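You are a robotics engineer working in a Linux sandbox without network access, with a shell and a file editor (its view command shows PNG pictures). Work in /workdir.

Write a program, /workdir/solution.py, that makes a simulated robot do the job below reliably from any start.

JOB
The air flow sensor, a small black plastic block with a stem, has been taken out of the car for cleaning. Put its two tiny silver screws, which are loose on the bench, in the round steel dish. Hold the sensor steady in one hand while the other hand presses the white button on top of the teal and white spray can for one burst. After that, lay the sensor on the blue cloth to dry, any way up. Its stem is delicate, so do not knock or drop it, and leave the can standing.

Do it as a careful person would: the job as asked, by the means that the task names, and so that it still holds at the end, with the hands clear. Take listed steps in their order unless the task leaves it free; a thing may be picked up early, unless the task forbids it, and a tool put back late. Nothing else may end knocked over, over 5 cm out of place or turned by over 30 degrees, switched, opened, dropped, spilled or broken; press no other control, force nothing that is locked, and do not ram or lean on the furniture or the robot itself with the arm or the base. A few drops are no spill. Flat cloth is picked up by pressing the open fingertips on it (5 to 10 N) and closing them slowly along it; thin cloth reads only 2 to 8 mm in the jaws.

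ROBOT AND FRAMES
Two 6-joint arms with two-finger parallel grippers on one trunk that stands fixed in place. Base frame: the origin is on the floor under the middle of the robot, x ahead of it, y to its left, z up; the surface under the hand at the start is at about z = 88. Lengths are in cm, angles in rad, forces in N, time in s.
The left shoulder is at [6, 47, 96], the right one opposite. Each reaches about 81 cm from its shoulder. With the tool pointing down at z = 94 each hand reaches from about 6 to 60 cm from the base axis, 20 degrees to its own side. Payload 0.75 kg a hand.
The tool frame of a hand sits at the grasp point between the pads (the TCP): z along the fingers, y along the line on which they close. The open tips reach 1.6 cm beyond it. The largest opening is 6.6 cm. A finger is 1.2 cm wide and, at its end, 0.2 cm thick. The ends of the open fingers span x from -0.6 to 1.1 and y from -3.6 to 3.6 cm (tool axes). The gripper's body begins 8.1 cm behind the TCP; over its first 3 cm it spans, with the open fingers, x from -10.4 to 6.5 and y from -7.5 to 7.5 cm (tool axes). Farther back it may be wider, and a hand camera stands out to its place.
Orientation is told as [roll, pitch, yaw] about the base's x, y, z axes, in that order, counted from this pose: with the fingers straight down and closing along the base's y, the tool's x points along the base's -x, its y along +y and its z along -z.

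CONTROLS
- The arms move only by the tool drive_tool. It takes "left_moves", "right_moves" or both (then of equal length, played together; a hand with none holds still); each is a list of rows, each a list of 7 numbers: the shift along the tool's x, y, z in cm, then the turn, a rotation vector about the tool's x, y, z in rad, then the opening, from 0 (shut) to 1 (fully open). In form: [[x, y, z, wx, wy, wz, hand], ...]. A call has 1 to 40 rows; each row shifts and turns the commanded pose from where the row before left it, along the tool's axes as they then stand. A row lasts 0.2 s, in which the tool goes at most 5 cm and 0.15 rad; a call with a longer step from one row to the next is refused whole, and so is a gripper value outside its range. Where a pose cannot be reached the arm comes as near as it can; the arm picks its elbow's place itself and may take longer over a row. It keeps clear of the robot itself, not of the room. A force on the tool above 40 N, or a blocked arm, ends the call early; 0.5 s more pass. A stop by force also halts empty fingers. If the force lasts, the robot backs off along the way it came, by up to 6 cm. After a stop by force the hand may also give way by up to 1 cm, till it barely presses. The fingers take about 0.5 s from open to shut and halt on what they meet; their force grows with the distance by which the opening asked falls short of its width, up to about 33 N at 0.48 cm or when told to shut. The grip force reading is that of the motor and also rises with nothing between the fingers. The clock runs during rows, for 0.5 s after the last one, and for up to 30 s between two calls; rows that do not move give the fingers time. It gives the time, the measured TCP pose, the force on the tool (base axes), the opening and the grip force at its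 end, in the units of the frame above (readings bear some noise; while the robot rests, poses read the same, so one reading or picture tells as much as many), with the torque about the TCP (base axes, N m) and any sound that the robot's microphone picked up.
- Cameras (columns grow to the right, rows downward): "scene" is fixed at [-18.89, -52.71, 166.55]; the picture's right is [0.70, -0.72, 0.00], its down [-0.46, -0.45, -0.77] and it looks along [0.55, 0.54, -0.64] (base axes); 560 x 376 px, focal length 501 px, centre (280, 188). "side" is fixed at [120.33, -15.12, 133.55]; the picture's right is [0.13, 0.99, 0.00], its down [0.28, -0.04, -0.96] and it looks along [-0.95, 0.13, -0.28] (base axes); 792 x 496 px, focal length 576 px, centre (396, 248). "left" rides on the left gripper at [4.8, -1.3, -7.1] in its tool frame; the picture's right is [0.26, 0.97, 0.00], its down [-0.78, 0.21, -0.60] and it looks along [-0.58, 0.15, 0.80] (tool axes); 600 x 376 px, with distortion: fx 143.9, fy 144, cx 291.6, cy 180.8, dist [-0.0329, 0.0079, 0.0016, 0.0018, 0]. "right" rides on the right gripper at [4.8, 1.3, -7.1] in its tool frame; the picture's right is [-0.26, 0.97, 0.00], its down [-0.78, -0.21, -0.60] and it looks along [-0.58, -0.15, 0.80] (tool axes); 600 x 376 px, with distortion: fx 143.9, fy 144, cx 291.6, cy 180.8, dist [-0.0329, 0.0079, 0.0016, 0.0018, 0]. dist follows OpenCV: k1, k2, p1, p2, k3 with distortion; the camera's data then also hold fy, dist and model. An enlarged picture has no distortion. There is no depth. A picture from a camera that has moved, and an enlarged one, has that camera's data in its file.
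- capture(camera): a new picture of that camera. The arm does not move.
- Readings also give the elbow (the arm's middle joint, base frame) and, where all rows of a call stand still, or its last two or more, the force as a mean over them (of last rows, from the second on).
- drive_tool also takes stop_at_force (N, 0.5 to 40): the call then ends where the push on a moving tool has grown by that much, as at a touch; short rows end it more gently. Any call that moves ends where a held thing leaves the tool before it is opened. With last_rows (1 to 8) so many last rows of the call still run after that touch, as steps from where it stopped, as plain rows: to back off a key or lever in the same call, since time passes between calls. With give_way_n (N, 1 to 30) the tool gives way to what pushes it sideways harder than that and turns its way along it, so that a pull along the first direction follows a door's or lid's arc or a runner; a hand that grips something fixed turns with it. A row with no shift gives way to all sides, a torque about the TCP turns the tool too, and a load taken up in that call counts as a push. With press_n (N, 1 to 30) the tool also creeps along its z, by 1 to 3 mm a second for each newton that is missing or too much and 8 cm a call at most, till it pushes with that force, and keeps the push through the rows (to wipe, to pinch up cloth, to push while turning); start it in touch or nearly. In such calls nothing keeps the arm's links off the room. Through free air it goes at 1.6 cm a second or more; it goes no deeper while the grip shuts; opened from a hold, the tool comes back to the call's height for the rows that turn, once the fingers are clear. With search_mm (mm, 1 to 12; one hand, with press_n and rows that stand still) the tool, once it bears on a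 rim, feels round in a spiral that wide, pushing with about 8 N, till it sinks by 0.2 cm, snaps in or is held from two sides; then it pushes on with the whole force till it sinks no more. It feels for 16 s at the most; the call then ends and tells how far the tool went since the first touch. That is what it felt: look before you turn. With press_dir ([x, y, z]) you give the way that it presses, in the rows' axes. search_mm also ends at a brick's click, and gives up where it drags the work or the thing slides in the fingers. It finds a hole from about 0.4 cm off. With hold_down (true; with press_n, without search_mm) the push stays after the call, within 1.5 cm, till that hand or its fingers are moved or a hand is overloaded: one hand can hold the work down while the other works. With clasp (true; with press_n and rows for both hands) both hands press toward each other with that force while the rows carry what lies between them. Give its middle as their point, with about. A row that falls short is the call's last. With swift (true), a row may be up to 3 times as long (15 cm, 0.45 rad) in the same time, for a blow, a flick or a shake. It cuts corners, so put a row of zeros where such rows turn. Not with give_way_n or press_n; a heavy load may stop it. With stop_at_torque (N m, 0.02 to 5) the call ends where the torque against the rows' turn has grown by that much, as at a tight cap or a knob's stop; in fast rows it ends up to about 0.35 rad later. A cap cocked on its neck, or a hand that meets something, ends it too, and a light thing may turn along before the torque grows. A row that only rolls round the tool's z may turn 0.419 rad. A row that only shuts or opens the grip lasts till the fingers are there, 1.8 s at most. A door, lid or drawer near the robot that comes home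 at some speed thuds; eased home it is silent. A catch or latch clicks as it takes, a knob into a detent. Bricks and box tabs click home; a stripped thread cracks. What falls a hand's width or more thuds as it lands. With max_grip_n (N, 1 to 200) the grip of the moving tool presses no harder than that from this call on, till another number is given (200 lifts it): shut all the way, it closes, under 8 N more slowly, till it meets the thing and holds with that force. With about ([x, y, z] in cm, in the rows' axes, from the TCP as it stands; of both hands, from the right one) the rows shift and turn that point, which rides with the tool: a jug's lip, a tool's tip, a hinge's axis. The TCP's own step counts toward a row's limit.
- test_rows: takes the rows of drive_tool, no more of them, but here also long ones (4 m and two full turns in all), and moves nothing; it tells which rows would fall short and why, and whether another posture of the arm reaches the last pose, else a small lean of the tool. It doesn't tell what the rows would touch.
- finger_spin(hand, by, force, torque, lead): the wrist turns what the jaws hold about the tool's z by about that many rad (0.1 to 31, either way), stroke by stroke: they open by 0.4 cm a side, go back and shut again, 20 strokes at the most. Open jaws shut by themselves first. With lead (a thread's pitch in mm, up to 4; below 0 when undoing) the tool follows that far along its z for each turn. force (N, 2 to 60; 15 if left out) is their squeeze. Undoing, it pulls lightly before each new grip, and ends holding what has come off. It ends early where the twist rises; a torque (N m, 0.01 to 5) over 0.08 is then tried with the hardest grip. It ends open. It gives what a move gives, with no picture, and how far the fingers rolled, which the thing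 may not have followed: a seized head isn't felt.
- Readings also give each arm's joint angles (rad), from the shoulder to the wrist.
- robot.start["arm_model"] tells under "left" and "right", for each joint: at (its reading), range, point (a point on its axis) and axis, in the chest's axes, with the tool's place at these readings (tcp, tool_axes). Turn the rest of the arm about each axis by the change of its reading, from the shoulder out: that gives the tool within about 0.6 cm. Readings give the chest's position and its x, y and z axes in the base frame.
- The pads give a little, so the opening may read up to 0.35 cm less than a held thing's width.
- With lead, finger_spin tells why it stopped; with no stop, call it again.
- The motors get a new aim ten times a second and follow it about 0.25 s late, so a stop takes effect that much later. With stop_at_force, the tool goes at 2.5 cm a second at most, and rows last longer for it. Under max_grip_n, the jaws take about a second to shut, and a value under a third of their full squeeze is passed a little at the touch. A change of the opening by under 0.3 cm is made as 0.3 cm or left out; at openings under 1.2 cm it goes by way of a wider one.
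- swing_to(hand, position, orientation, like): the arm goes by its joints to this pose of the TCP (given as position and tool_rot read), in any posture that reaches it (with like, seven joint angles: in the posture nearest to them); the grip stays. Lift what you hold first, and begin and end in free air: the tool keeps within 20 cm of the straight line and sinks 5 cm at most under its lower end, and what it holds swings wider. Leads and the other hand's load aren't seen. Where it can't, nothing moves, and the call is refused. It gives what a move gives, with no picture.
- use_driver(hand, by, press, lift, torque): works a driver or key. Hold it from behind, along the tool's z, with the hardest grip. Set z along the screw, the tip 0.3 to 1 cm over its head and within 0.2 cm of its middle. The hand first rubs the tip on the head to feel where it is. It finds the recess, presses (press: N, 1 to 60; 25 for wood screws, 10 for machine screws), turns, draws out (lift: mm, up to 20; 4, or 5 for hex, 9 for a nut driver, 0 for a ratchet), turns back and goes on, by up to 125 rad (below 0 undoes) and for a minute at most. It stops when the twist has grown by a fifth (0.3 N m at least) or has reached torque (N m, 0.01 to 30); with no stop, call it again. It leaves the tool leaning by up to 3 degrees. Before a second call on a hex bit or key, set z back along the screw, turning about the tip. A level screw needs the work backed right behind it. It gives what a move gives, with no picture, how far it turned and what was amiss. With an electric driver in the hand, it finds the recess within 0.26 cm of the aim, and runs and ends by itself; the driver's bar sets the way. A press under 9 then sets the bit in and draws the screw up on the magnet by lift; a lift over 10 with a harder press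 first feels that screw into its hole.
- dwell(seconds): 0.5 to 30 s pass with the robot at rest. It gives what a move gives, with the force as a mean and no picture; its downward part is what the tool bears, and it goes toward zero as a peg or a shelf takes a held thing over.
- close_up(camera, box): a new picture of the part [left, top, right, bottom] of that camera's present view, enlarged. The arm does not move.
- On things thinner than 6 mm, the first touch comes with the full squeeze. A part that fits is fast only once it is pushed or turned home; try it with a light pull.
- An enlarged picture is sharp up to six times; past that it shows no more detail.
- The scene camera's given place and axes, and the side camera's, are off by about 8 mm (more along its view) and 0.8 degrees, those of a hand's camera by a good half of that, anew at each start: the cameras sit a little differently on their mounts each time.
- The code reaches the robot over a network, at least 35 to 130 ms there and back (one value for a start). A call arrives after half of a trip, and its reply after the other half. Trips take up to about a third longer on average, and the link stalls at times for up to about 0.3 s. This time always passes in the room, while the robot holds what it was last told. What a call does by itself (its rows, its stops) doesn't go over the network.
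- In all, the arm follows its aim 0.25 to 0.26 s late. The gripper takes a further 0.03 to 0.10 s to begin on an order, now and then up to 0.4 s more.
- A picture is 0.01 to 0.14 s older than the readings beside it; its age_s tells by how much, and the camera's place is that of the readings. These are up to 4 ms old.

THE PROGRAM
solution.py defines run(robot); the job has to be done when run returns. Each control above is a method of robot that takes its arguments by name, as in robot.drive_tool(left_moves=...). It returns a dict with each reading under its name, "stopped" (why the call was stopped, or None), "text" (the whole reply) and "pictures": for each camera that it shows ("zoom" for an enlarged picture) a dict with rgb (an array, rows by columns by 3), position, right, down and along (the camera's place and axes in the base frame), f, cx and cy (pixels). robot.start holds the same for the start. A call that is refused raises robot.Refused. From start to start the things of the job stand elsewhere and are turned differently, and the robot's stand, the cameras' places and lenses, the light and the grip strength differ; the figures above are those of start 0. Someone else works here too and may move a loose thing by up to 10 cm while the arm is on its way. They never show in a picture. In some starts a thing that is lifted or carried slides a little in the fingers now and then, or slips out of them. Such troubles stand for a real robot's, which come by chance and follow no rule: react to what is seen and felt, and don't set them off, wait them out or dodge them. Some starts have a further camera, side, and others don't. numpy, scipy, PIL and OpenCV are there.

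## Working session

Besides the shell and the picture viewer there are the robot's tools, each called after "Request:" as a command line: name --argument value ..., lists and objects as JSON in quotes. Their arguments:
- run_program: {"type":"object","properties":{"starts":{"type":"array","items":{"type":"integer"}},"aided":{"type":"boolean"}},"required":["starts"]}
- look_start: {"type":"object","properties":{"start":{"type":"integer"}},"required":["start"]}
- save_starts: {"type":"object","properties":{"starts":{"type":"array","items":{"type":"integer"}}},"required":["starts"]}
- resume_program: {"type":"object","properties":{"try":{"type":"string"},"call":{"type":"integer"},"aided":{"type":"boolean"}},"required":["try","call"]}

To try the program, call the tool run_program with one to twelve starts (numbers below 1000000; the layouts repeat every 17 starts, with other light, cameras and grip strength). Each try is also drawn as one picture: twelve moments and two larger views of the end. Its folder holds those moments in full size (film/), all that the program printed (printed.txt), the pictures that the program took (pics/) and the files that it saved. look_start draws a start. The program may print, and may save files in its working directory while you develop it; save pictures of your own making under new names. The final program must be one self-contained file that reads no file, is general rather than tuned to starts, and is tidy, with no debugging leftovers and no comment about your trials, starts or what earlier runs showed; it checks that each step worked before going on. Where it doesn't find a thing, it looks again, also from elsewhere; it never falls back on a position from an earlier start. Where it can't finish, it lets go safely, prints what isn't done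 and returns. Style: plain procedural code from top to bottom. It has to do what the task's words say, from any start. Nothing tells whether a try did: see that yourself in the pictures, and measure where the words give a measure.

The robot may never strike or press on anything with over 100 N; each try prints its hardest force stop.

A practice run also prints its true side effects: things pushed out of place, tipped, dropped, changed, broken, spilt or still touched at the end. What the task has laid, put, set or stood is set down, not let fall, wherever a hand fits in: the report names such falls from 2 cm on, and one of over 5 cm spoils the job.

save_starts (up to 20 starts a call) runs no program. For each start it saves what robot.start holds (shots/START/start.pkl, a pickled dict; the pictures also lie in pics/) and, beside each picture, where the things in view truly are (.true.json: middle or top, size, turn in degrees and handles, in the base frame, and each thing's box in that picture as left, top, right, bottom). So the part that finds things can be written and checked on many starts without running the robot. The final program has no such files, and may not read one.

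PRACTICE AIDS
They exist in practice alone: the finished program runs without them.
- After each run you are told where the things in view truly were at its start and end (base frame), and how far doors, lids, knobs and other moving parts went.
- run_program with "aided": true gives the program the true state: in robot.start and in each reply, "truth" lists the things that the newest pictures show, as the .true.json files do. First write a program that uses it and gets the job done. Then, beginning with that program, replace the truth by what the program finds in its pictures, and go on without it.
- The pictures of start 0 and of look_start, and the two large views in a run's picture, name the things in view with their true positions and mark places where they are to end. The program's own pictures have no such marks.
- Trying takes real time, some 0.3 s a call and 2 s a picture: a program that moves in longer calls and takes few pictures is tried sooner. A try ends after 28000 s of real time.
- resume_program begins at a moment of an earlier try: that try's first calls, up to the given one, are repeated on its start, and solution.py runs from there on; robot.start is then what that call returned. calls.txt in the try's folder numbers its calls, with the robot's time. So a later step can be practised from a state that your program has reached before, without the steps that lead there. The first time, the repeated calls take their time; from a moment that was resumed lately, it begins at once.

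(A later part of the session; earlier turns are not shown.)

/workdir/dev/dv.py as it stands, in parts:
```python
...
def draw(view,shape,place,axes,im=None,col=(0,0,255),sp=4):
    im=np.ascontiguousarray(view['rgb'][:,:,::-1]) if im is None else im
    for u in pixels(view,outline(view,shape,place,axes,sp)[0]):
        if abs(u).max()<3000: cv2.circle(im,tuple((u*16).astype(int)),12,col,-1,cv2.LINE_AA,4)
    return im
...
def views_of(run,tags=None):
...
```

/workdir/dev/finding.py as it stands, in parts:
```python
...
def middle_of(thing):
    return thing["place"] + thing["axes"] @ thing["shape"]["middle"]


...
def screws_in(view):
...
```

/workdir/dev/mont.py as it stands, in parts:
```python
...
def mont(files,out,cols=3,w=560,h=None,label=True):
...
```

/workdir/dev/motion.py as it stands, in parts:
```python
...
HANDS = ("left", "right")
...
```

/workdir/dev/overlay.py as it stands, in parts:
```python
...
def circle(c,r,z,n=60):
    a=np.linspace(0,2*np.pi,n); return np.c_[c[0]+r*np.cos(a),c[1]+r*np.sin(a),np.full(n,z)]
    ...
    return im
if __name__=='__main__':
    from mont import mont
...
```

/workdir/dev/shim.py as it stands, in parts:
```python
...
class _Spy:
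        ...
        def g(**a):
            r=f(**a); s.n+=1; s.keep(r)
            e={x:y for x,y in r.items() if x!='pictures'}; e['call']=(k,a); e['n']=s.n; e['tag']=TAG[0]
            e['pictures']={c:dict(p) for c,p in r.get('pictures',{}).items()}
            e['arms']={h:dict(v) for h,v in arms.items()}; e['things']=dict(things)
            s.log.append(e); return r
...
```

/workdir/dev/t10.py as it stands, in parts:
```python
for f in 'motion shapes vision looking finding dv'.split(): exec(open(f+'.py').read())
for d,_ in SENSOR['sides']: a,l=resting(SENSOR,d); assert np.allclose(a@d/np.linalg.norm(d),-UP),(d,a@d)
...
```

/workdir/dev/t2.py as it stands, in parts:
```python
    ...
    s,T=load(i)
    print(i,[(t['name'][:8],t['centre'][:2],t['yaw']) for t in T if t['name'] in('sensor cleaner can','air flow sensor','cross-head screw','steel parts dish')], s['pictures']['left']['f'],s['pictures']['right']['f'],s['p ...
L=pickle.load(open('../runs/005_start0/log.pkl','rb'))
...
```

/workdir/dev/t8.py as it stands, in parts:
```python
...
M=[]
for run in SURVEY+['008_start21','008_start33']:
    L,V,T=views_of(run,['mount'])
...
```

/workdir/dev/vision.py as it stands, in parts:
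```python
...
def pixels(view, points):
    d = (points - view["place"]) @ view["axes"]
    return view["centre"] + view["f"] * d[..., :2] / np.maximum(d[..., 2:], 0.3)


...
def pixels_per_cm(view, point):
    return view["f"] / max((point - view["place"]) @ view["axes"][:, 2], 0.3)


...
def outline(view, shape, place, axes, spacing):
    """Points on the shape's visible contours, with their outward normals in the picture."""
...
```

```bash
cd /workdir/dev; cat > t11.py <<'E'
for f in 'motion shapes vision looking finding dv'.split(): exec(open(f+'.py').read())
def crop(v,f,half,txt):
    im=draw(v,f['shape'],f['place'],f['axes'],sp=5); c=pixels(v,middle_of(f)); r=int(half*pixels_per_cm(v,middle_of(f)))+2
    raw=cv2.getRectSubPix(np.ascontiguousarray(v['rgb'][:,:,::-1]),(2*r,2*r),tuple(map(float,c))); im=cv2.resize(raw,(160,160),interpolation=cv2.INTER_CUBIC)
    for u in pixels(v,outline(v,f['shape'],f['place'],f['axes'],r/12)[0]): cv2.circle(im,tuple((((u-c)*80/r+79.5)*16).astype(int)),6,(0,0,255),-1,cv2.LINE_AA,4)
    cv2.putText(im,txt,(2,12),0,0.42,(0,255,255),1); return im
if __name__=='__main__':
  good=[];bad=[];t0=time.time()
  for run in SURVEY+['008_start21','008_start33']:
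    L,V,T=views_of(run,['tile']); S=np.array([t['centre'] for t in T['cross-head screw']]); out=[[] for _ in S]; fb=[]
    for v in V:
        for f in screws_in(v):
            d=np.linalg.norm((S-f['place'])[:,:2],axis=1); st='S' if f['axes'][2,2]>.8 else 'L'; txt=f"{run[9:]} {v['cam'][:2]}{v['n']} {st} {f['score']:.2f}"
            if d.min()<(2.6 if v['cam'] not in HANDS else 4): out[d.argmin()].append(f"{v['cam'][:2]}{st}{f['score']:.2f}"[:].replace('0.','')); good.append((f['score'],crop(v,f,2,txt)))
            else: fb.append(f['score']); bad.append((f['score'],crop(v,f,2,txt)))
    print(run[9:],' | '.join(' '.join(o) for o in out),'|| false',len(fb),np.sort(fb)[::-1][:5])
  print(time.time()-t0)
  good.sort(key=lambda x:x[0]); bad.sort(key=lambda x:-x[0])
  mont([g[1] for g in good[:36]]+[g[1] for g in bad[:60]],'m.png',12,160)
E
python3 t11.py
```

```text
17 leS80 leS84 leL75 riS72 riS72 riS78 | scS57 siL71 leS82 leS82 leS00 leS55 leS84 riS67 riS00 riL61 || false 128 [0.85 0.82 0.8  0.79 0.78]
18 leS82 leS85 riL70 riS74 | scS75 scS73 siS44 siS50 leS83 leL67 leS85 leS68 riS66 riL51 riS69 || false 139 [0.87 0.73 0.71 0.69 0.68]
19 scS69 scS66 leL82 leS82 leS83 riS64 riL44 riS64 | scS60 scL64 siS71 siS69 siL72 leS83 leS83 leS88 || false 138 [0.71 0.68 0.67 0.66 0.63]
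20 scS59 leL34 leL56 leL61 riS71 riS69 riS71 | scS64 scS51 scS61 siL60 leS85 leS82 leS84 riS00 riL38 riL35 || false 123 [0.75 0.64 0.62 0.62 0.61]
22 scL65 scL66 scL63 leL45 leL81 leL48 leS77 leS78 riS52 riS62 riS49 riS66 riS50 riS66 | scS68 scL69 scL63 scS67 siS73 siL78 leL67 leL66 riS49 riL39 riS49 || false 151 [0.89 0.74 0.73 0.7  0.7 ]
23 scL37 scL33 siS69 siL71 leS87 leS87 leS00 riS59 riL34 riS64 | leS82 leS90 leL58 riS59 riL48 riS54 riL47 riS68 || false 147 [0.92 0.89 0.86 0.84 0.7 ]
24 scS83 scS84 scS84 siS72 siS69 siS78 leS79 leL78 leS80 leL74 leS80 riS63 riL55 riS61 | scS84 scS84 scS84 scS83 siS85 siS81 siS83 leS86 leS80 riS49 riL60 riS53 riL53 riS64 || false 146 [0.79 0.79 0.78 0.71 0.7 ]
25 scL63 scL69 scL68 siL76 leL00 leL00 riL64 riL32 riL44 riS59 | scS81 scS83 scS72 siS76 siS62 leS78 leL47 riL00 riL00 || false 129 [0.67 0.67 0.66 0.65 0.61]
26 scS83 scS81 siS77 leS88 leS84 leS87 riS53 riL59 riS59 | scS83 scS82 siS80 leS83 leS00 leS54 leS81 leS85 riS58 riL46 riS54 || false 140 [0.73 0.72 0.71 0.67 0.67]
27 scL62 scL59 siS72 leS33 | scL66 scL53 siS61 || false 111 [0.83 0.62 0.61 0.6  0.58]
28 scS84 scL71 scS76 leS00 leS89 leS82 leS88 riS67 riS00 riS63 | scS74 scS74 scS76 siS62 leS89 leS83 leS89 riS64 riS00 riS63 || false 127 [0.88 0.66 0.63 0.62 0.6 ]
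29 siL68 siS61 siS75 leS87 leS87 leS80 | scL56 siS77 siS78 siS66 leS72 leS70 leS74 || false 146 [0.83 0.71 0.66 0.65 0.65]
21 scS87 scS86 scL53 siL71 siL70 siS76 siS57 siS66 leS75 leS73 leL42 | scS84 scS90 siL79 siL81 leS87 leS86 leS81 riS74 riS75 riS75 || false 163 [0.78 0.72 0.71 0.71 0.7 ]
33 scL34 scL25 siL59 siL63 leL77 leL78 leS80 leS00 leS85 leS75 |  || false 152 [0.88 0.87 0.85 0.68 0.67]
249.43261766433716
```

View /workdir/dev/m.png

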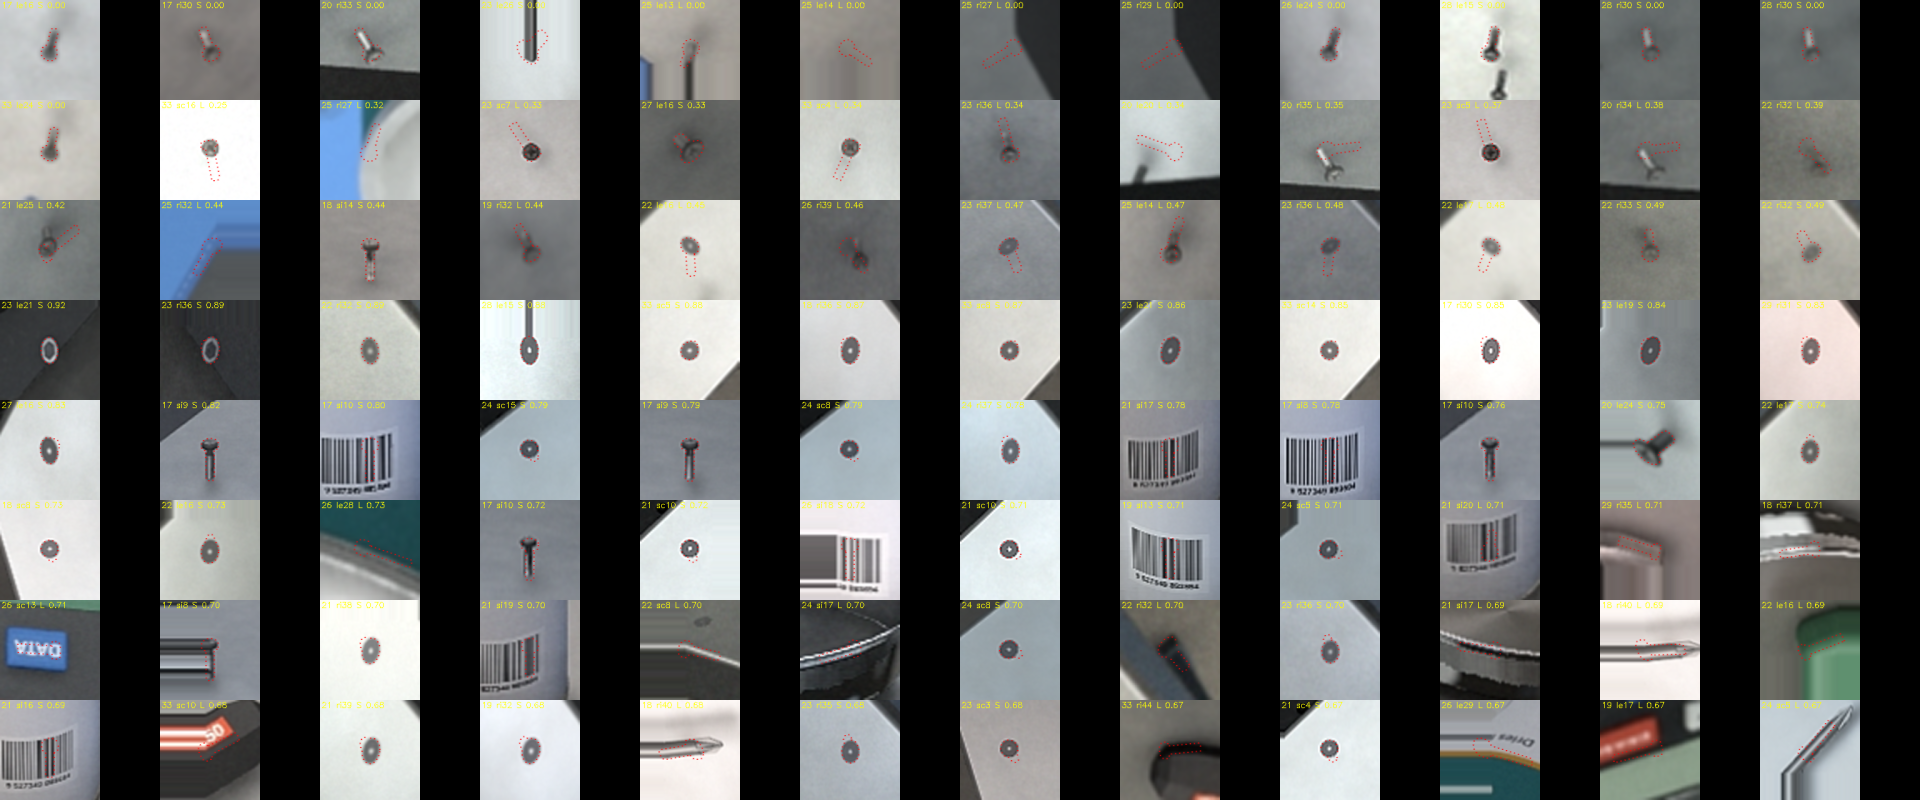

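```bash
cd /workdir/dev && ls -la . && cat motion.py
```

```text
total 6784
drwxr-xr-x 2 agent agent    4096 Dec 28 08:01 .
drwxr-xr-x 7 agent agent    4096 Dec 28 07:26 ..
-rw-r--r-- 1 agent agent     330 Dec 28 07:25 common.py
-rw-r--r-- 1 agent agent    1523 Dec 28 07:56 dv.py
-rw-r--r-- 1 agent agent    4134 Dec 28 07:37 exp1.py
-rw-r--r-- 1 agent agent    3258 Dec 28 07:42 exp2.py
-rw-r--r-- 1 agent agent     639 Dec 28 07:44 exp3.py
-rw-r--r-- 1 agent agent     919 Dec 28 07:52 exp4.py
-rw-r--r-- 1 agent agent    1618 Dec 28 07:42 exphead.py
-rw-r--r-- 1 agent agent    4589 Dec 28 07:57 finding.py
-rw-r--r-- 1 agent agent     860 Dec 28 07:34 jan.py
-rw-r--r-- 1 agent agent    1232 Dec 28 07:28 kin.py
-rw-r--r-- 1 agent agent    2975 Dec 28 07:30 lib0.py
-rw-r--r-- 1 agent agent    4293 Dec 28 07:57 looking.py
-rw-r--r-- 1 agent agent 1194017 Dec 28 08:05 m.png
-rw-r--r-- 1 agent agent 1965072 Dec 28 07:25 m0.png
-rw-r--r-- 1 agent agent 1846943 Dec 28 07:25 m1.png
-rw-r--r-- 1 agent agent 1761595 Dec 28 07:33 m2.png
-rw-r--r-- 1 agent agent     780 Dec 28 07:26 mont.py
-rw-r--r-- 1 agent agent    8649 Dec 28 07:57 motion.py
-rw-r--r-- 1 agent agent    1632 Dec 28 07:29 overlay.py
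-rw-r--r-- 1 agent agent     506 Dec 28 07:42 rest.py
-rw-r--r-- 1 agent agent     944 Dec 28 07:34 sens0.py
-rw-r--r-- 1 agent agent    4087 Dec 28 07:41 sensfit.py
-rw-r--r-- 1 agent agent    2844 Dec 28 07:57 shapes.py
-rw-r--r-- 1 agent agent     873 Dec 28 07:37 shim.py
-rw-r--r-- 1 agent agent     576 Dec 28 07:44 t1.py
-rw-r--r-- 1 agent agent     985 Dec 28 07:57 t10.py
-rw-r--r-- 1 agent agent    1574 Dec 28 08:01 t11.py
-rw-r--r-- 1 agent agent     808 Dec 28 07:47 t2.py
-rw-r--r-- 1 agent agent    2371 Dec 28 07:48 t3.py
-rw-r--r-- 1 agent agent    1222 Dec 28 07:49 t4.py
-rw-r--r-- 1 agent agent    1344 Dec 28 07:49 t5.py
-rw-r--r-- 1 agent agent    1962 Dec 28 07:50 t6.py
-rw-r--r-- 1 agent agent     783 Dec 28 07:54 t7.py
-rw-r--r-- 1 agent agent    1263 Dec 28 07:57 t8.py
-rw-r--r-- 1 agent agent    1972 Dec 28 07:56 t9.py
-rw-r--r-- 1 agent agent    1852 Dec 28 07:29 truepose.py
-rw-r--r-- 1 agent agent    7052 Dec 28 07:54 vision.py
-rw-r--r-- 1 agent agent    2940 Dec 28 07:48 vision_old.py
import numpy as np
import cv2
from scipy import ndimage
from scipy.spatial.transform import Rotation

BENCH = 88.0
HANDS = ("left", "right")
MIRROR = {"left": -1, "right": 1}
UPPER_ARM, FOREARM, HAND, ELBOW_BEND = 30.59, 30.0, 19.97, 0.1958
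JOINT_LOW = np.array([-2.9, -1.7, 0.72, -2.9, 0.25, -2.95])
JOINT_HIGH = np.array([2.9, 1.15, 3.0, 2.9, 2.13, 2.95])
JOINT_FRICTION = np.array([0.003, 0.017, 0.008, 0.005, 0.005, 0.005])
FULL_OPENING, TIP, PAD = 6.6, 1.6, 0.25
DOWN = np.diag([-1.0, 1.0, -1.0])
UP = np.array([0.0, 0.0, 1.0])
DISH_FLOOR, DISH_RIM, DISH_RADIUS = 1.35, 4.2, 7.4
arms = {}
cameras = {}
things = {}


class Setback(Exception):
    """A step did not go as planned."""


def turn_x(a):
    return np.array([[1, 0, 0], [0, np.cos(a), -np.sin(a)], [0, np.sin(a), np.cos(a)]])


def turn_y(a):
    return np.array([[np.cos(a), 0, np.sin(a)], [0, 1, 0], [-np.sin(a), 0, np.cos(a)]])


def turn_z(a):
    return np.array([[np.cos(a), -np.sin(a), 0], [np.sin(a), np.cos(a), 0], [0, 0, 1]])


def turn_by(vector):
    return Rotation.from_rotvec(vector).as_matrix()


def turn_between(a, b):
    return Rotation.from_matrix(a.T @ b).as_rotvec()


def pointing(heading, tilt):
    return turn_z(heading) @ turn_y(-tilt) @ DOWN


def shoulder(hand):
    return np.array([6.0, -47.0 * MIRROR[hand], 96.0])


def links(hand, q):
    s = MIRROR[hand]
    waist = turn_z(s * q[0])
    elbow = shoulder(hand) + UPPER_ARM * (waist @ turn_y(q[1] + ELBOW_BEND))[:, 2]
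    forearm = waist @ turn_y(q[1] + q[2])
    wrist = elbow + FOREARM * forearm[:, 2]
    axes = forearm @ turn_z(s * q[3]) @ turn_y(q[4]) @ turn_z(s * q[5])
    return elbow, wrist, wrist + HAND * axes[:, 2], axes


def tool_pose(hand, q):
    return links(hand, q)[2:]


def joints_for(hand, place, axes):
    s = MIRROR[hand]
    d = place - HAND * axes[:, 2] - shoulder(hand)
    c = (d @ d - UPPER_ARM ** 2 - FOREARM ** 2) / (2 * UPPER_ARM * FOREARM)
    bend = np.arccos(np.clip(c, -1, 1))
    lean = np.arctan2(np.hypot(d[0], d[1]), d[2]) - np.arctan2(FOREARM * np.sin(bend), UPPER_ARM + FOREARM * np.cos(bend))
    heading = np.arctan2(d[1], d[0])
    m = (turn_z(heading) @ turn_y(lean + bend)).T @ axes
    return np.array([s * heading, lean - ELBOW_BEND, bend + ELBOW_BEND, s * np.arctan2(m[1, 2], m[0, 2]),
                     np.arccos(np.clip(m[2, 2], -1, 1)), s * np.arctan2(m[2, 1], -m[2, 0])])


def joint_room(q):
    return min((q - JOINT_LOW).min(), (JOINT_HIGH - q).min())


FINGER_BALLS = np.array([[0.35, 0.2, 1.4, 0.22], [0.45, 0.5, 0.0, 0.5], [0.6, 0.9, -1.8, 0.9],
                         [1.0, 1.7, -4.0, 1.6], [0.8, 1.2, -6.0, 1.3]])
BODY_BALLS = np.array([[0, y, -8.3, 2.7] for y in (-5.4, -2.7, 0, 2.7, 5.4)]
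                      + [[4.8, 0, -9.3, 2.3], [-7.0, 0, -11.6, 2.8], [-9.0, 0, -10.6, 2.8],
                         [0, 0, -12.5, 3.6], [0, 0, -16, 4.2], [0, 0, -20, 4.0]])


def arm_balls(hand, q, width):
    elbow, wrist, place, axes = links(hand, q)
    finger = FINGER_BALLS + [0, width / 2, 0, 0]
    tool = np.vstack([finger * [a, b, 1, 1] + [PAD, 0, 0, 0] for a in (1, -1) for b in (1, -1)] + [BODY_BALLS])
    forearm = wrist + np.linspace(0.15, 1, 7)[:, None] * (elbow - wrist)
    return np.vstack([tool[:, :3] @ axes.T + place, forearm]), np.r_[tool[:, 3], np.full(7, 4.0)]


def gap_to_ring(points, centre, inner, outer, top):
    r = np.hypot(*(points[:, :2] - centre[:2]).T)
    return np.hypot(np.maximum(0, np.maximum(r - outer, inner - r)), np.maximum(0, points[:, 2] - BENCH - top))


def clearance(hand, q, width, touching=()):
    points, radii = arm_balls(hand, q, width)
    fingers = 4 * len(FINGER_BALLS)
    gaps = {"bench": points[:, 2] - BENCH}
    for name, centre in things.items():
        if name == "can":
            gaps[name] = np.minimum(gap_to_ring(points, centre, 0, 3.4, 17), gap_to_ring(points, centre, 0, 1.7, 20))
        elif name == "dish":
            gaps[name] = gap_to_ring(points, centre, DISH_RADIUS - 1.2, DISH_RADIUS + 0.1, DISH_RIM)
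        elif name == "sensor":
            gaps[name] = gap_to_ring(points, centre, 0, 3.0, 6.1)
        elif name.startswith("screw"):
            gaps[name] = gap_to_ring(points, centre, 0, 0.4, 1.7)
    least = min((gap - radii)[fingers if name in touching else 0:].min() for name, gap in gaps.items())
    other = HANDS[1 - HANDS.index(hand)]
    there, sizes = arm_balls(other, arms[other]["q"], arms[other]["width"])
    return min(least, (np.linalg.norm(points[:, None] - there, axis=2) - radii[:, None] - sizes).min() - 1.0)


def note(reply):
    for hand in HANDS:
        arm = arms[hand]
        arm["q"] = np.array(reply[hand + "_joint angles"])[[0, 1, 3, 4, 5, 6]]
        arm["place"] = np.array(reply[hand + "_position"])
        arm["axes"] = Rotation.from_euler("xyz", reply[hand + "_tool_rot"]).as_matrix() @ DOWN
        arm["width"] = reply[hand + "_gripper_width"]
        arm["force"] = np.array(reply[hand + "_wrist_force"])


def wake_arms(robot):
    for hand in HANDS:
        arms[hand] = {"sag": np.array([0, -0.01, 0, 0, 0, 0.0]), "opening": 1.0, "mount": np.zeros(3)}
    note(robot.start)
    for hand in HANDS:
        arms[hand]["aim"] = joints_for(hand, arms[hand]["place"], arms[hand]["axes"])


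def drive(robot, hand, aims, openings=None, **options):
    arm = arms[hand]
    openings = [arm["opening"]] * len(aims) if openings is None else openings
    for first in range(0, len(aims), 40):
        rows = []
        for aim, opening in zip(aims[first:first + 40], openings[first:first + 40]):
            (p0, r0), (p1, r1) = tool_pose(hand, arm["aim"]), tool_pose(hand, aim)
            rows.append([float(v) for v in (*(r0.T @ (p1 - p0)), *turn_between(r0, r1), opening)])
            arm["aim"], arm["opening"] = aim, opening
        reply = robot.drive_tool(**{hand + "_moves": rows}, **options)
        note(reply)
        if reply["stopped"]:
            arm["aim"] = arm["q"] + arm["sag"]
            raise Setback(f"the {hand} arm was stopped: {reply['stopped']}")
    return reply


def steps_between(hand, q0, q1, pace):
    poses = [tool_pose(hand, q) for q in np.linspace(q0, q1, 7)]
    shift = max(np.linalg.norm(b[0] - a[0]) for a, b in zip(poses, poses[1:]))
    turn = max(np.linalg.norm(turn_between(a[1], b[1])) for a, b in zip(poses, poses[1:]))
    count = int(np.ceil(6 * max(shift / pace, turn / min(0.12, 0.06 * pace), 1e-3)))
    return list(np.linspace(q0, q1, count + 1)[1:])


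def follow(robot, hand, path, pace=3.0):
    arm = arms[hand]
    aims, q, way = [arm["aim"]], arm["q"], np.zeros(6)
    for goal in path:
        way = np.sign(goal - q) * (np.abs(goal - q) > 0.002)
        lead = arm["sag"] + way * JOINT_FRICTION
        aims += steps_between(hand, aims[-1], q + lead, 3.0)
        aims += steps_between(hand, aims[-1], goal + lead, pace)
        q = goal
    reply = drive(robot, hand, aims[1:] + [aims[-1]])
    arm["sag"] = arm["sag"] + q - arm["q"]
    return reply


def reach(robot, hand, place, axes, pace=1.5, within=0.2):
    goal = joints_for(hand, place, axes)
    for _ in range(4):
        follow(robot, hand, [goal], pace)
        if np.linalg.norm(arms[hand]["place"] - place) < within:
            break


def set_fingers(robot, hand, width, rows=1, **options):
    arm = arms[hand]
    openings = list(np.linspace(arm["opening"], width / FULL_OPENING, rows + 1)[1:]) + [width / FULL_OPENING] * 2
    return drive(robot, hand, [arm["aim"]] * len(openings), openings, **options)


def path_clearance(hand, path, width):
    return min(clearance(hand, q, width) for a, b in zip(path, path[1:])
               for q in np.linspace(a, b, int(np.abs(b - a)[:5].max() / 0.05 + abs(b - a)[5] / 0.2) + 2))


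def travel(robot, hand, goal, pace=3.0, load=0.0):
    arm = arms[hand]
    start, width = arm["q"], arm["width"]
    wanted = min(3.0 + load, clearance(hand, start, width) - 0.2, clearance(hand, goal, width) - 0.2)
    paths = [[start, goal]]
    for lift in (5, 10, 16, 23):
        for back in (0, 8, 16):
            raised = []
            for q in (start, goal):
                place, axes = tool_pose(hand, q)
                outward = (place - shoulder(hand)) * [1, 1, 0]
                raised.append(joints_for(hand, place + lift * UP - back * outward / np.linalg.norm(outward), axes))
            raised = [np.clip(q, JOINT_LOW, JOINT_HIGH) for q in raised]
            paths += [[start, raised[1], goal], [start, raised[0], goal], [start, *raised, goal]]
    for path in paths:
        if path_clearance(hand, path, width) >= wanted:
            return follow(robot, hand, path[1:], pace)
    raise Setback(f"no clear way for the {hand} arm")
```

```bash
cd /workdir/dev && cat shapes.py vision.py
```

```text
def ring(radius, z, x=0.0, y=0.0, count=32):
    a = np.linspace(0, 2 * np.pi, count, endpoint=False)
    return np.c_[x + radius * np.cos(a), y + radius * np.sin(a), np.full(count, z)]


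def lathe(*profile):
    return np.vstack([ring(radius, z) for radius, z in profile])


def prism(corners, low, high):
    return np.array([[x, y, z] for z in (low, high) for x, y in corners])


def fingers(width, margin=0.0):
    one = np.array([[0.75, 0, 1.6], [-0.25, 0, 1.6], [0.75, 0.13, 1.6], [-0.25, 0.13, 1.6],
                    [0.55, 0, -4.4], [-1.6, 0.14, -4.4], [1.97, 2.71, -4.4], [-1.6, 2.71, -4.4]])
    one = one + margin * np.sign(one - [PAD, 0.1, 0]) + [0, width / 2 + 0.08, 0]
    return {"dark": True, "stacked": False, "contrast": 0.04, "scale": 14, "shown": 0.2, "middle": np.array([0, 0, 1.0]),
            "parts": [one, one * [1, -1, 1]]}


SENSOR = {"dark": True, "stacked": False, "contrast": 0.04, "scale": 9, "shown": 0.6, "middle": np.array([0, 0.3, 4.4]),
          "slack": [2, 2, 0.5, 0.06, 0.06, 0.3],
          "sides": [(down, 24) for down in ((0, 0, -1), (0, 0, 1), (0.94, 0.24, -0.24), (-0.84, -0.52, -0.16),
                                            (-0.29, -0.94, -0.15), (0, 0.94, -0.35), (-0.46, 0.81, -0.37))],
          "parts": [
    prism([(-1.53, 1.36), (-1.39, 1.54), (1.46, 1.48), (1.68, 1.25), (2.02, -0.44), (1.57, -1.01), (0.91, -1.31),
           (-0.91, -1.3), (-1.18, -1.11)], 4.7, 6.1),
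    prism([(-0.98, 1), (1.48, 1), (1.48, 2.67), (-0.98, 2.67)], 5.05, 5.78),
    prism([*ring(0.55, 0, -2.01, 1.3, 14)[:, :2], (-1.38, 1.67), (-1.27, -0.36)], 4.68, 5.23),
    prism([*ring(0.55, 0, 1.9, -1.6, 14)[:, :2], (0.28, -1.47), (1.88, -0.6)], 4.68, 5.23),
    lathe((0.83, 0.0), (0.83, 4.8))]}
SCREW = {"dark": False, "stacked": False, "contrast": 0.015, "scale": 20, "shown": 0.7, "middle": np.array([0, 0, 1.3]),
         "slack": [2, 2, 0.4, 0.05, 0.05, 0.3], "sides": [((0, 0, -1), 1), ((1, 0, -0.125), 20)], "parts": [
    lathe((0.35, 1.4), (0.35, 1.6), (0.27, 1.7)), lathe((0.175, 0.0), (0.175, 1.45))]}
CAN = {"dark": False, "stacked": True, "contrast": 0.02, "scale": 8, "shown": 0.45, "middle": np.array([0, 0, 16.0]),
       "slack": [2, 2, 0.6, 0.04, 0.04, 0.01], "sides": [((0, 0, -1), 1)], "parts": [
    ring(0.74, 20), lathe((0.74, 20), (0.74, 18.7)), ring(1.29, 18.3), ring(1.67, 18.3), lathe((1.67, 18.3), (1.67, 17.9)),
    lathe((1.64, 17.9), (2.67, 17.0), (3.02, 15.9)), ring(3.39, 15.9), lathe((3.39, 15.9), (3.39, 15.55)),
    lathe((3.3, 15.55), (3.3, 7.7)), lathe((3.3, 7.7), (3.3, 0))]}
DISH = {"dark": False, "stacked": True, "contrast": 0.02, "scale": 4, "shown": 0.5, "middle": np.array([0, 0, DISH_RIM]),
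        "slack": [3, 3, 0.6, 0.04, 0.04, 0.01], "sides": [((0, 0, -1), 1)], "parts": [
    ring(DISH_RADIUS, DISH_RIM), lathe((7.1, DISH_RIM), (6.2, DISH_FLOOR))]}


def as_view(picture):
    axes = Rotation.from_matrix(np.array([picture["right"], picture["down"], picture["along"]]).T).as_matrix()
    rgb = np.ascontiguousarray(picture["rgb"])
    return {"rgb": rgb, "place": np.array(picture["position"], float), "axes": axes, "f": picture["f"],
            "centre": np.array([picture["cx"], picture["cy"]]) - 0.5, "size": np.array(rgb.shape[1::-1]),
            "free": np.ones(rgb.shape[:2], np.uint8)}


def pixels(view, points):
    d = (points - view["place"]) @ view["axes"]
    return view["centre"] + view["f"] * d[..., :2] / np.maximum(d[..., 2:], 0.3)


def on_level(view, pixel, z):
    pixel = np.asarray(pixel, float)
    ray = np.concatenate([(pixel - view["centre"]) / view["f"], np.ones(pixel.shape[:-1] + (1,))], -1) @ view["axes"].T
    return view["place"] + ray * (z - view["place"][2]) / np.minimum(ray[..., 2:], -1e-3)


def pixels_per_cm(view, point):
    return view["f"] / max((point - view["place"]) @ view["axes"][:, 2], 0.3)


def sample(image, uv):
    return ndimage.map_coordinates(image, [uv[..., 1], uv[..., 0]], order=1, output=float)


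def cover(view, points):
    hull = cv2.convexHull(np.clip(pixels(view, points), -9000, 9000).astype(np.int32))
    cv2.fillConvexPoly(view["free"], hull, 0)


def shrunk(view, factor):
    size = np.maximum(8, view["size"] * min(factor, 1.0)).astype(int)
    scale = size / view["size"]
    return {**view, "size": size, "f": view["f"] * scale.mean(), "centre": (view["centre"] + 0.5) * scale - 0.5,
            "rgb": cv2.resize(view["rgb"], tuple(size), interpolation=cv2.INTER_AREA),
            "free": cv2.resize(view["free"], tuple(size), interpolation=cv2.INTER_NEAREST)}


def log_grey(view, blur):
    return cv2.GaussianBlur(np.log(view["rgb"].astype(np.float32).mean(2) + 25), (0, 0), blur)


def slopes(view, blur):
    grey = log_grey(view, blur)
    return [cv2.Sobel(grey, cv2.CV_32F, 1 - k, k) * view["free"] / 8 for k in (0, 1)]


def outline(view, shape, place, axes, spacing):
    """Points on the shape's visible contours, with their outward normals in the picture."""
    hulls = []
    for part in shape["parts"]:
        points = part @ axes.T + place
        uv = pixels(view, points)
        order = cv2.convexHull(uv.astype(np.float32), returnPoints=False)[:, 0]
        edge = np.roll(uv[order], -1, 0) - uv[order]
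        length = np.linalg.norm(edge, axis=1) + 1e-9
        hulls.append((points[order], uv[order], np.c_[edge[:, 1], -edge[:, 0]] / length[:, None], length))
    found, normals = [], []
    for i, (points, uv, normal, length) in enumerate(hulls):
        way = np.r_[0, np.cumsum(length)]
        at = np.arange(min(spacing, way[-1]) / 2, way[-1], max(spacing, way[-1] / 300))
        k = np.searchsorted(way, at) - 1
        share, depth = (at - way[k]) / length[k], np.maximum((points - view["place"]) @ view["axes"][:, 2], 0.3)
        share = share * depth[k] / (share * depth[k] + (1 - share) * np.roll(depth, -1)[k])
        p = points[k] + share[:, None] * (np.roll(points, -1, 0)[k] - points[k])
        keep = np.ones(len(p), bool)
        for j, (_, uv2, normal2, _) in enumerate(hulls):
            if j < i or (j > i and not shape["stacked"]):
                keep &= (pixels(view, p) @ normal2.T - (uv2 * normal2).sum(1)).max(1) > (0.3 if j < i else -0.3)
        found.append(p[keep])
        normals.append(normal[k][keep])
    return np.vstack(found), np.vstack(normals)


def edge_strength(shape, gx, gy, nx, ny):
    size = np.hypot(gx, gy) + 1e-6
    across = (gx * nx + gy * ny) / size
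    across = np.maximum(across, 0) if shape["dark"] else np.abs(across)
    return across ** 4 * size / (size + shape["contrast"])


def match(view, shape, poses, radius):
    """Slides each pose's outline over the picture by up to radius cm; gives the best placed ones first."""
    place, axes = poses[0]
    view = shrunk(view, shape["scale"] / pixels_per_cm(view, place + axes @ shape["middle"]))
    r = int(radius * pixels_per_cm(view, place + axes @ shape["middle"])) + 2
    gx, gy = slopes(view, 0.8)
    maps = [cv2.dilate(edge_strength(shape, gx, gy, np.cos(a), np.sin(a)), np.ones((3, 3))) for a in np.arange(16) * np.pi / 8]
    maps = np.pad(np.where(view["free"], maps, 0.25), ((0, 0), (2 * r, 2 * r), (2 * r, 2 * r)), constant_values=0.25)
    results = []
    for place, axes in poses:
        points, normals = outline(view, shape, place, axes, 2.0)
        uv = np.clip(np.round(pixels(view, points)), -r, view["size"] + r - 1).astype(int) + r
        ways = np.round(np.arctan2(normals[:, 1], normals[:, 0]) * 8 / np.pi).astype(int) % 16
        total = sum(maps[k, v:v + 2 * r + 1, u:u + 2 * r + 1] for k, (u, v) in zip(ways, uv)) / len(ways)
        _, score, _, shift = cv2.minMaxLoc(cv2.blur(total, (3, 3)))
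        middle = place + axes @ shape["middle"]
        results.append((score, place + on_level(view, pixels(view, middle) + shift - r, middle[2]) - middle, axes))
    return sorted(results, key=lambda result: -result[0])


def fit(view, shape, place, axes, slack, span):
    """Draws the outline onto edges up to span cm away. slack is how far each of the six coordinates may be off."""
    middle, change = place + axes @ shape["middle"], np.zeros(6)
    view = shrunk(view, 4 * shape["scale"] / pixels_per_cm(view, middle))
    gx, gy = slopes(view, 1.1)
    score = 0.0
    for within in np.geomspace(max(span * pixels_per_cm(view, middle), 3), 2, 8):
        pivot, turned = middle + change[:3], turn_by(change[3:]) @ axes
        points, normals = outline(view, shape, pivot - turned @ shape["middle"], turned, 3.0)
        uv = pixels(view, points)
        seen = sample(view["free"], uv) > 0.9
        if seen.sum() < 12:
            break
        points, normals, uv = points[seen], normals[seen], uv[seen]
        steps = np.linspace(-within, within, int(4 * within) | 1)
        probes = uv[:, None] + steps[:, None] * normals[:, None]
        px, py = sample(gx, probes), sample(gy, probes)
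        strength = edge_strength(shape, px, py, normals[:, :1], normals[:, 1:])
        peak = (strength * np.sqrt(np.hypot(px, py)) / (1 + 0.3 * (steps / within) ** 2)).argmax(1)
        offset, strength = steps[peak], strength[np.arange(len(peak)), peak]
        d = (points - view["place"]) @ view["axes"]
        slope = view["f"] / d[:, 2:] * np.c_[normals, -(normals * d[:, :2]).sum(1) / d[:, 2]] @ view["axes"].T
        rows = np.c_[slope, np.cross(points - pivot, slope)]
        step, prior = np.zeros(6), np.diag(1 / np.square(slack))
        for spread in (within, within / 2, within / 3):
            weight = strength / (1 + ((offset - rows @ step) / spread) ** 2) ** 2 / 12
            step = np.linalg.solve(rows.T @ (rows * weight[:, None]) + prior, rows.T @ (weight * offset) - prior @ change)
        change = change + step
        score = (strength * (np.abs(offset) < 1.9)).mean() * min(1, seen.mean() / shape["shown"])
    turned = turn_by(change[3:]) @ axes
    return score, middle + change[:3] - turned @ shape["middle"], turned
```

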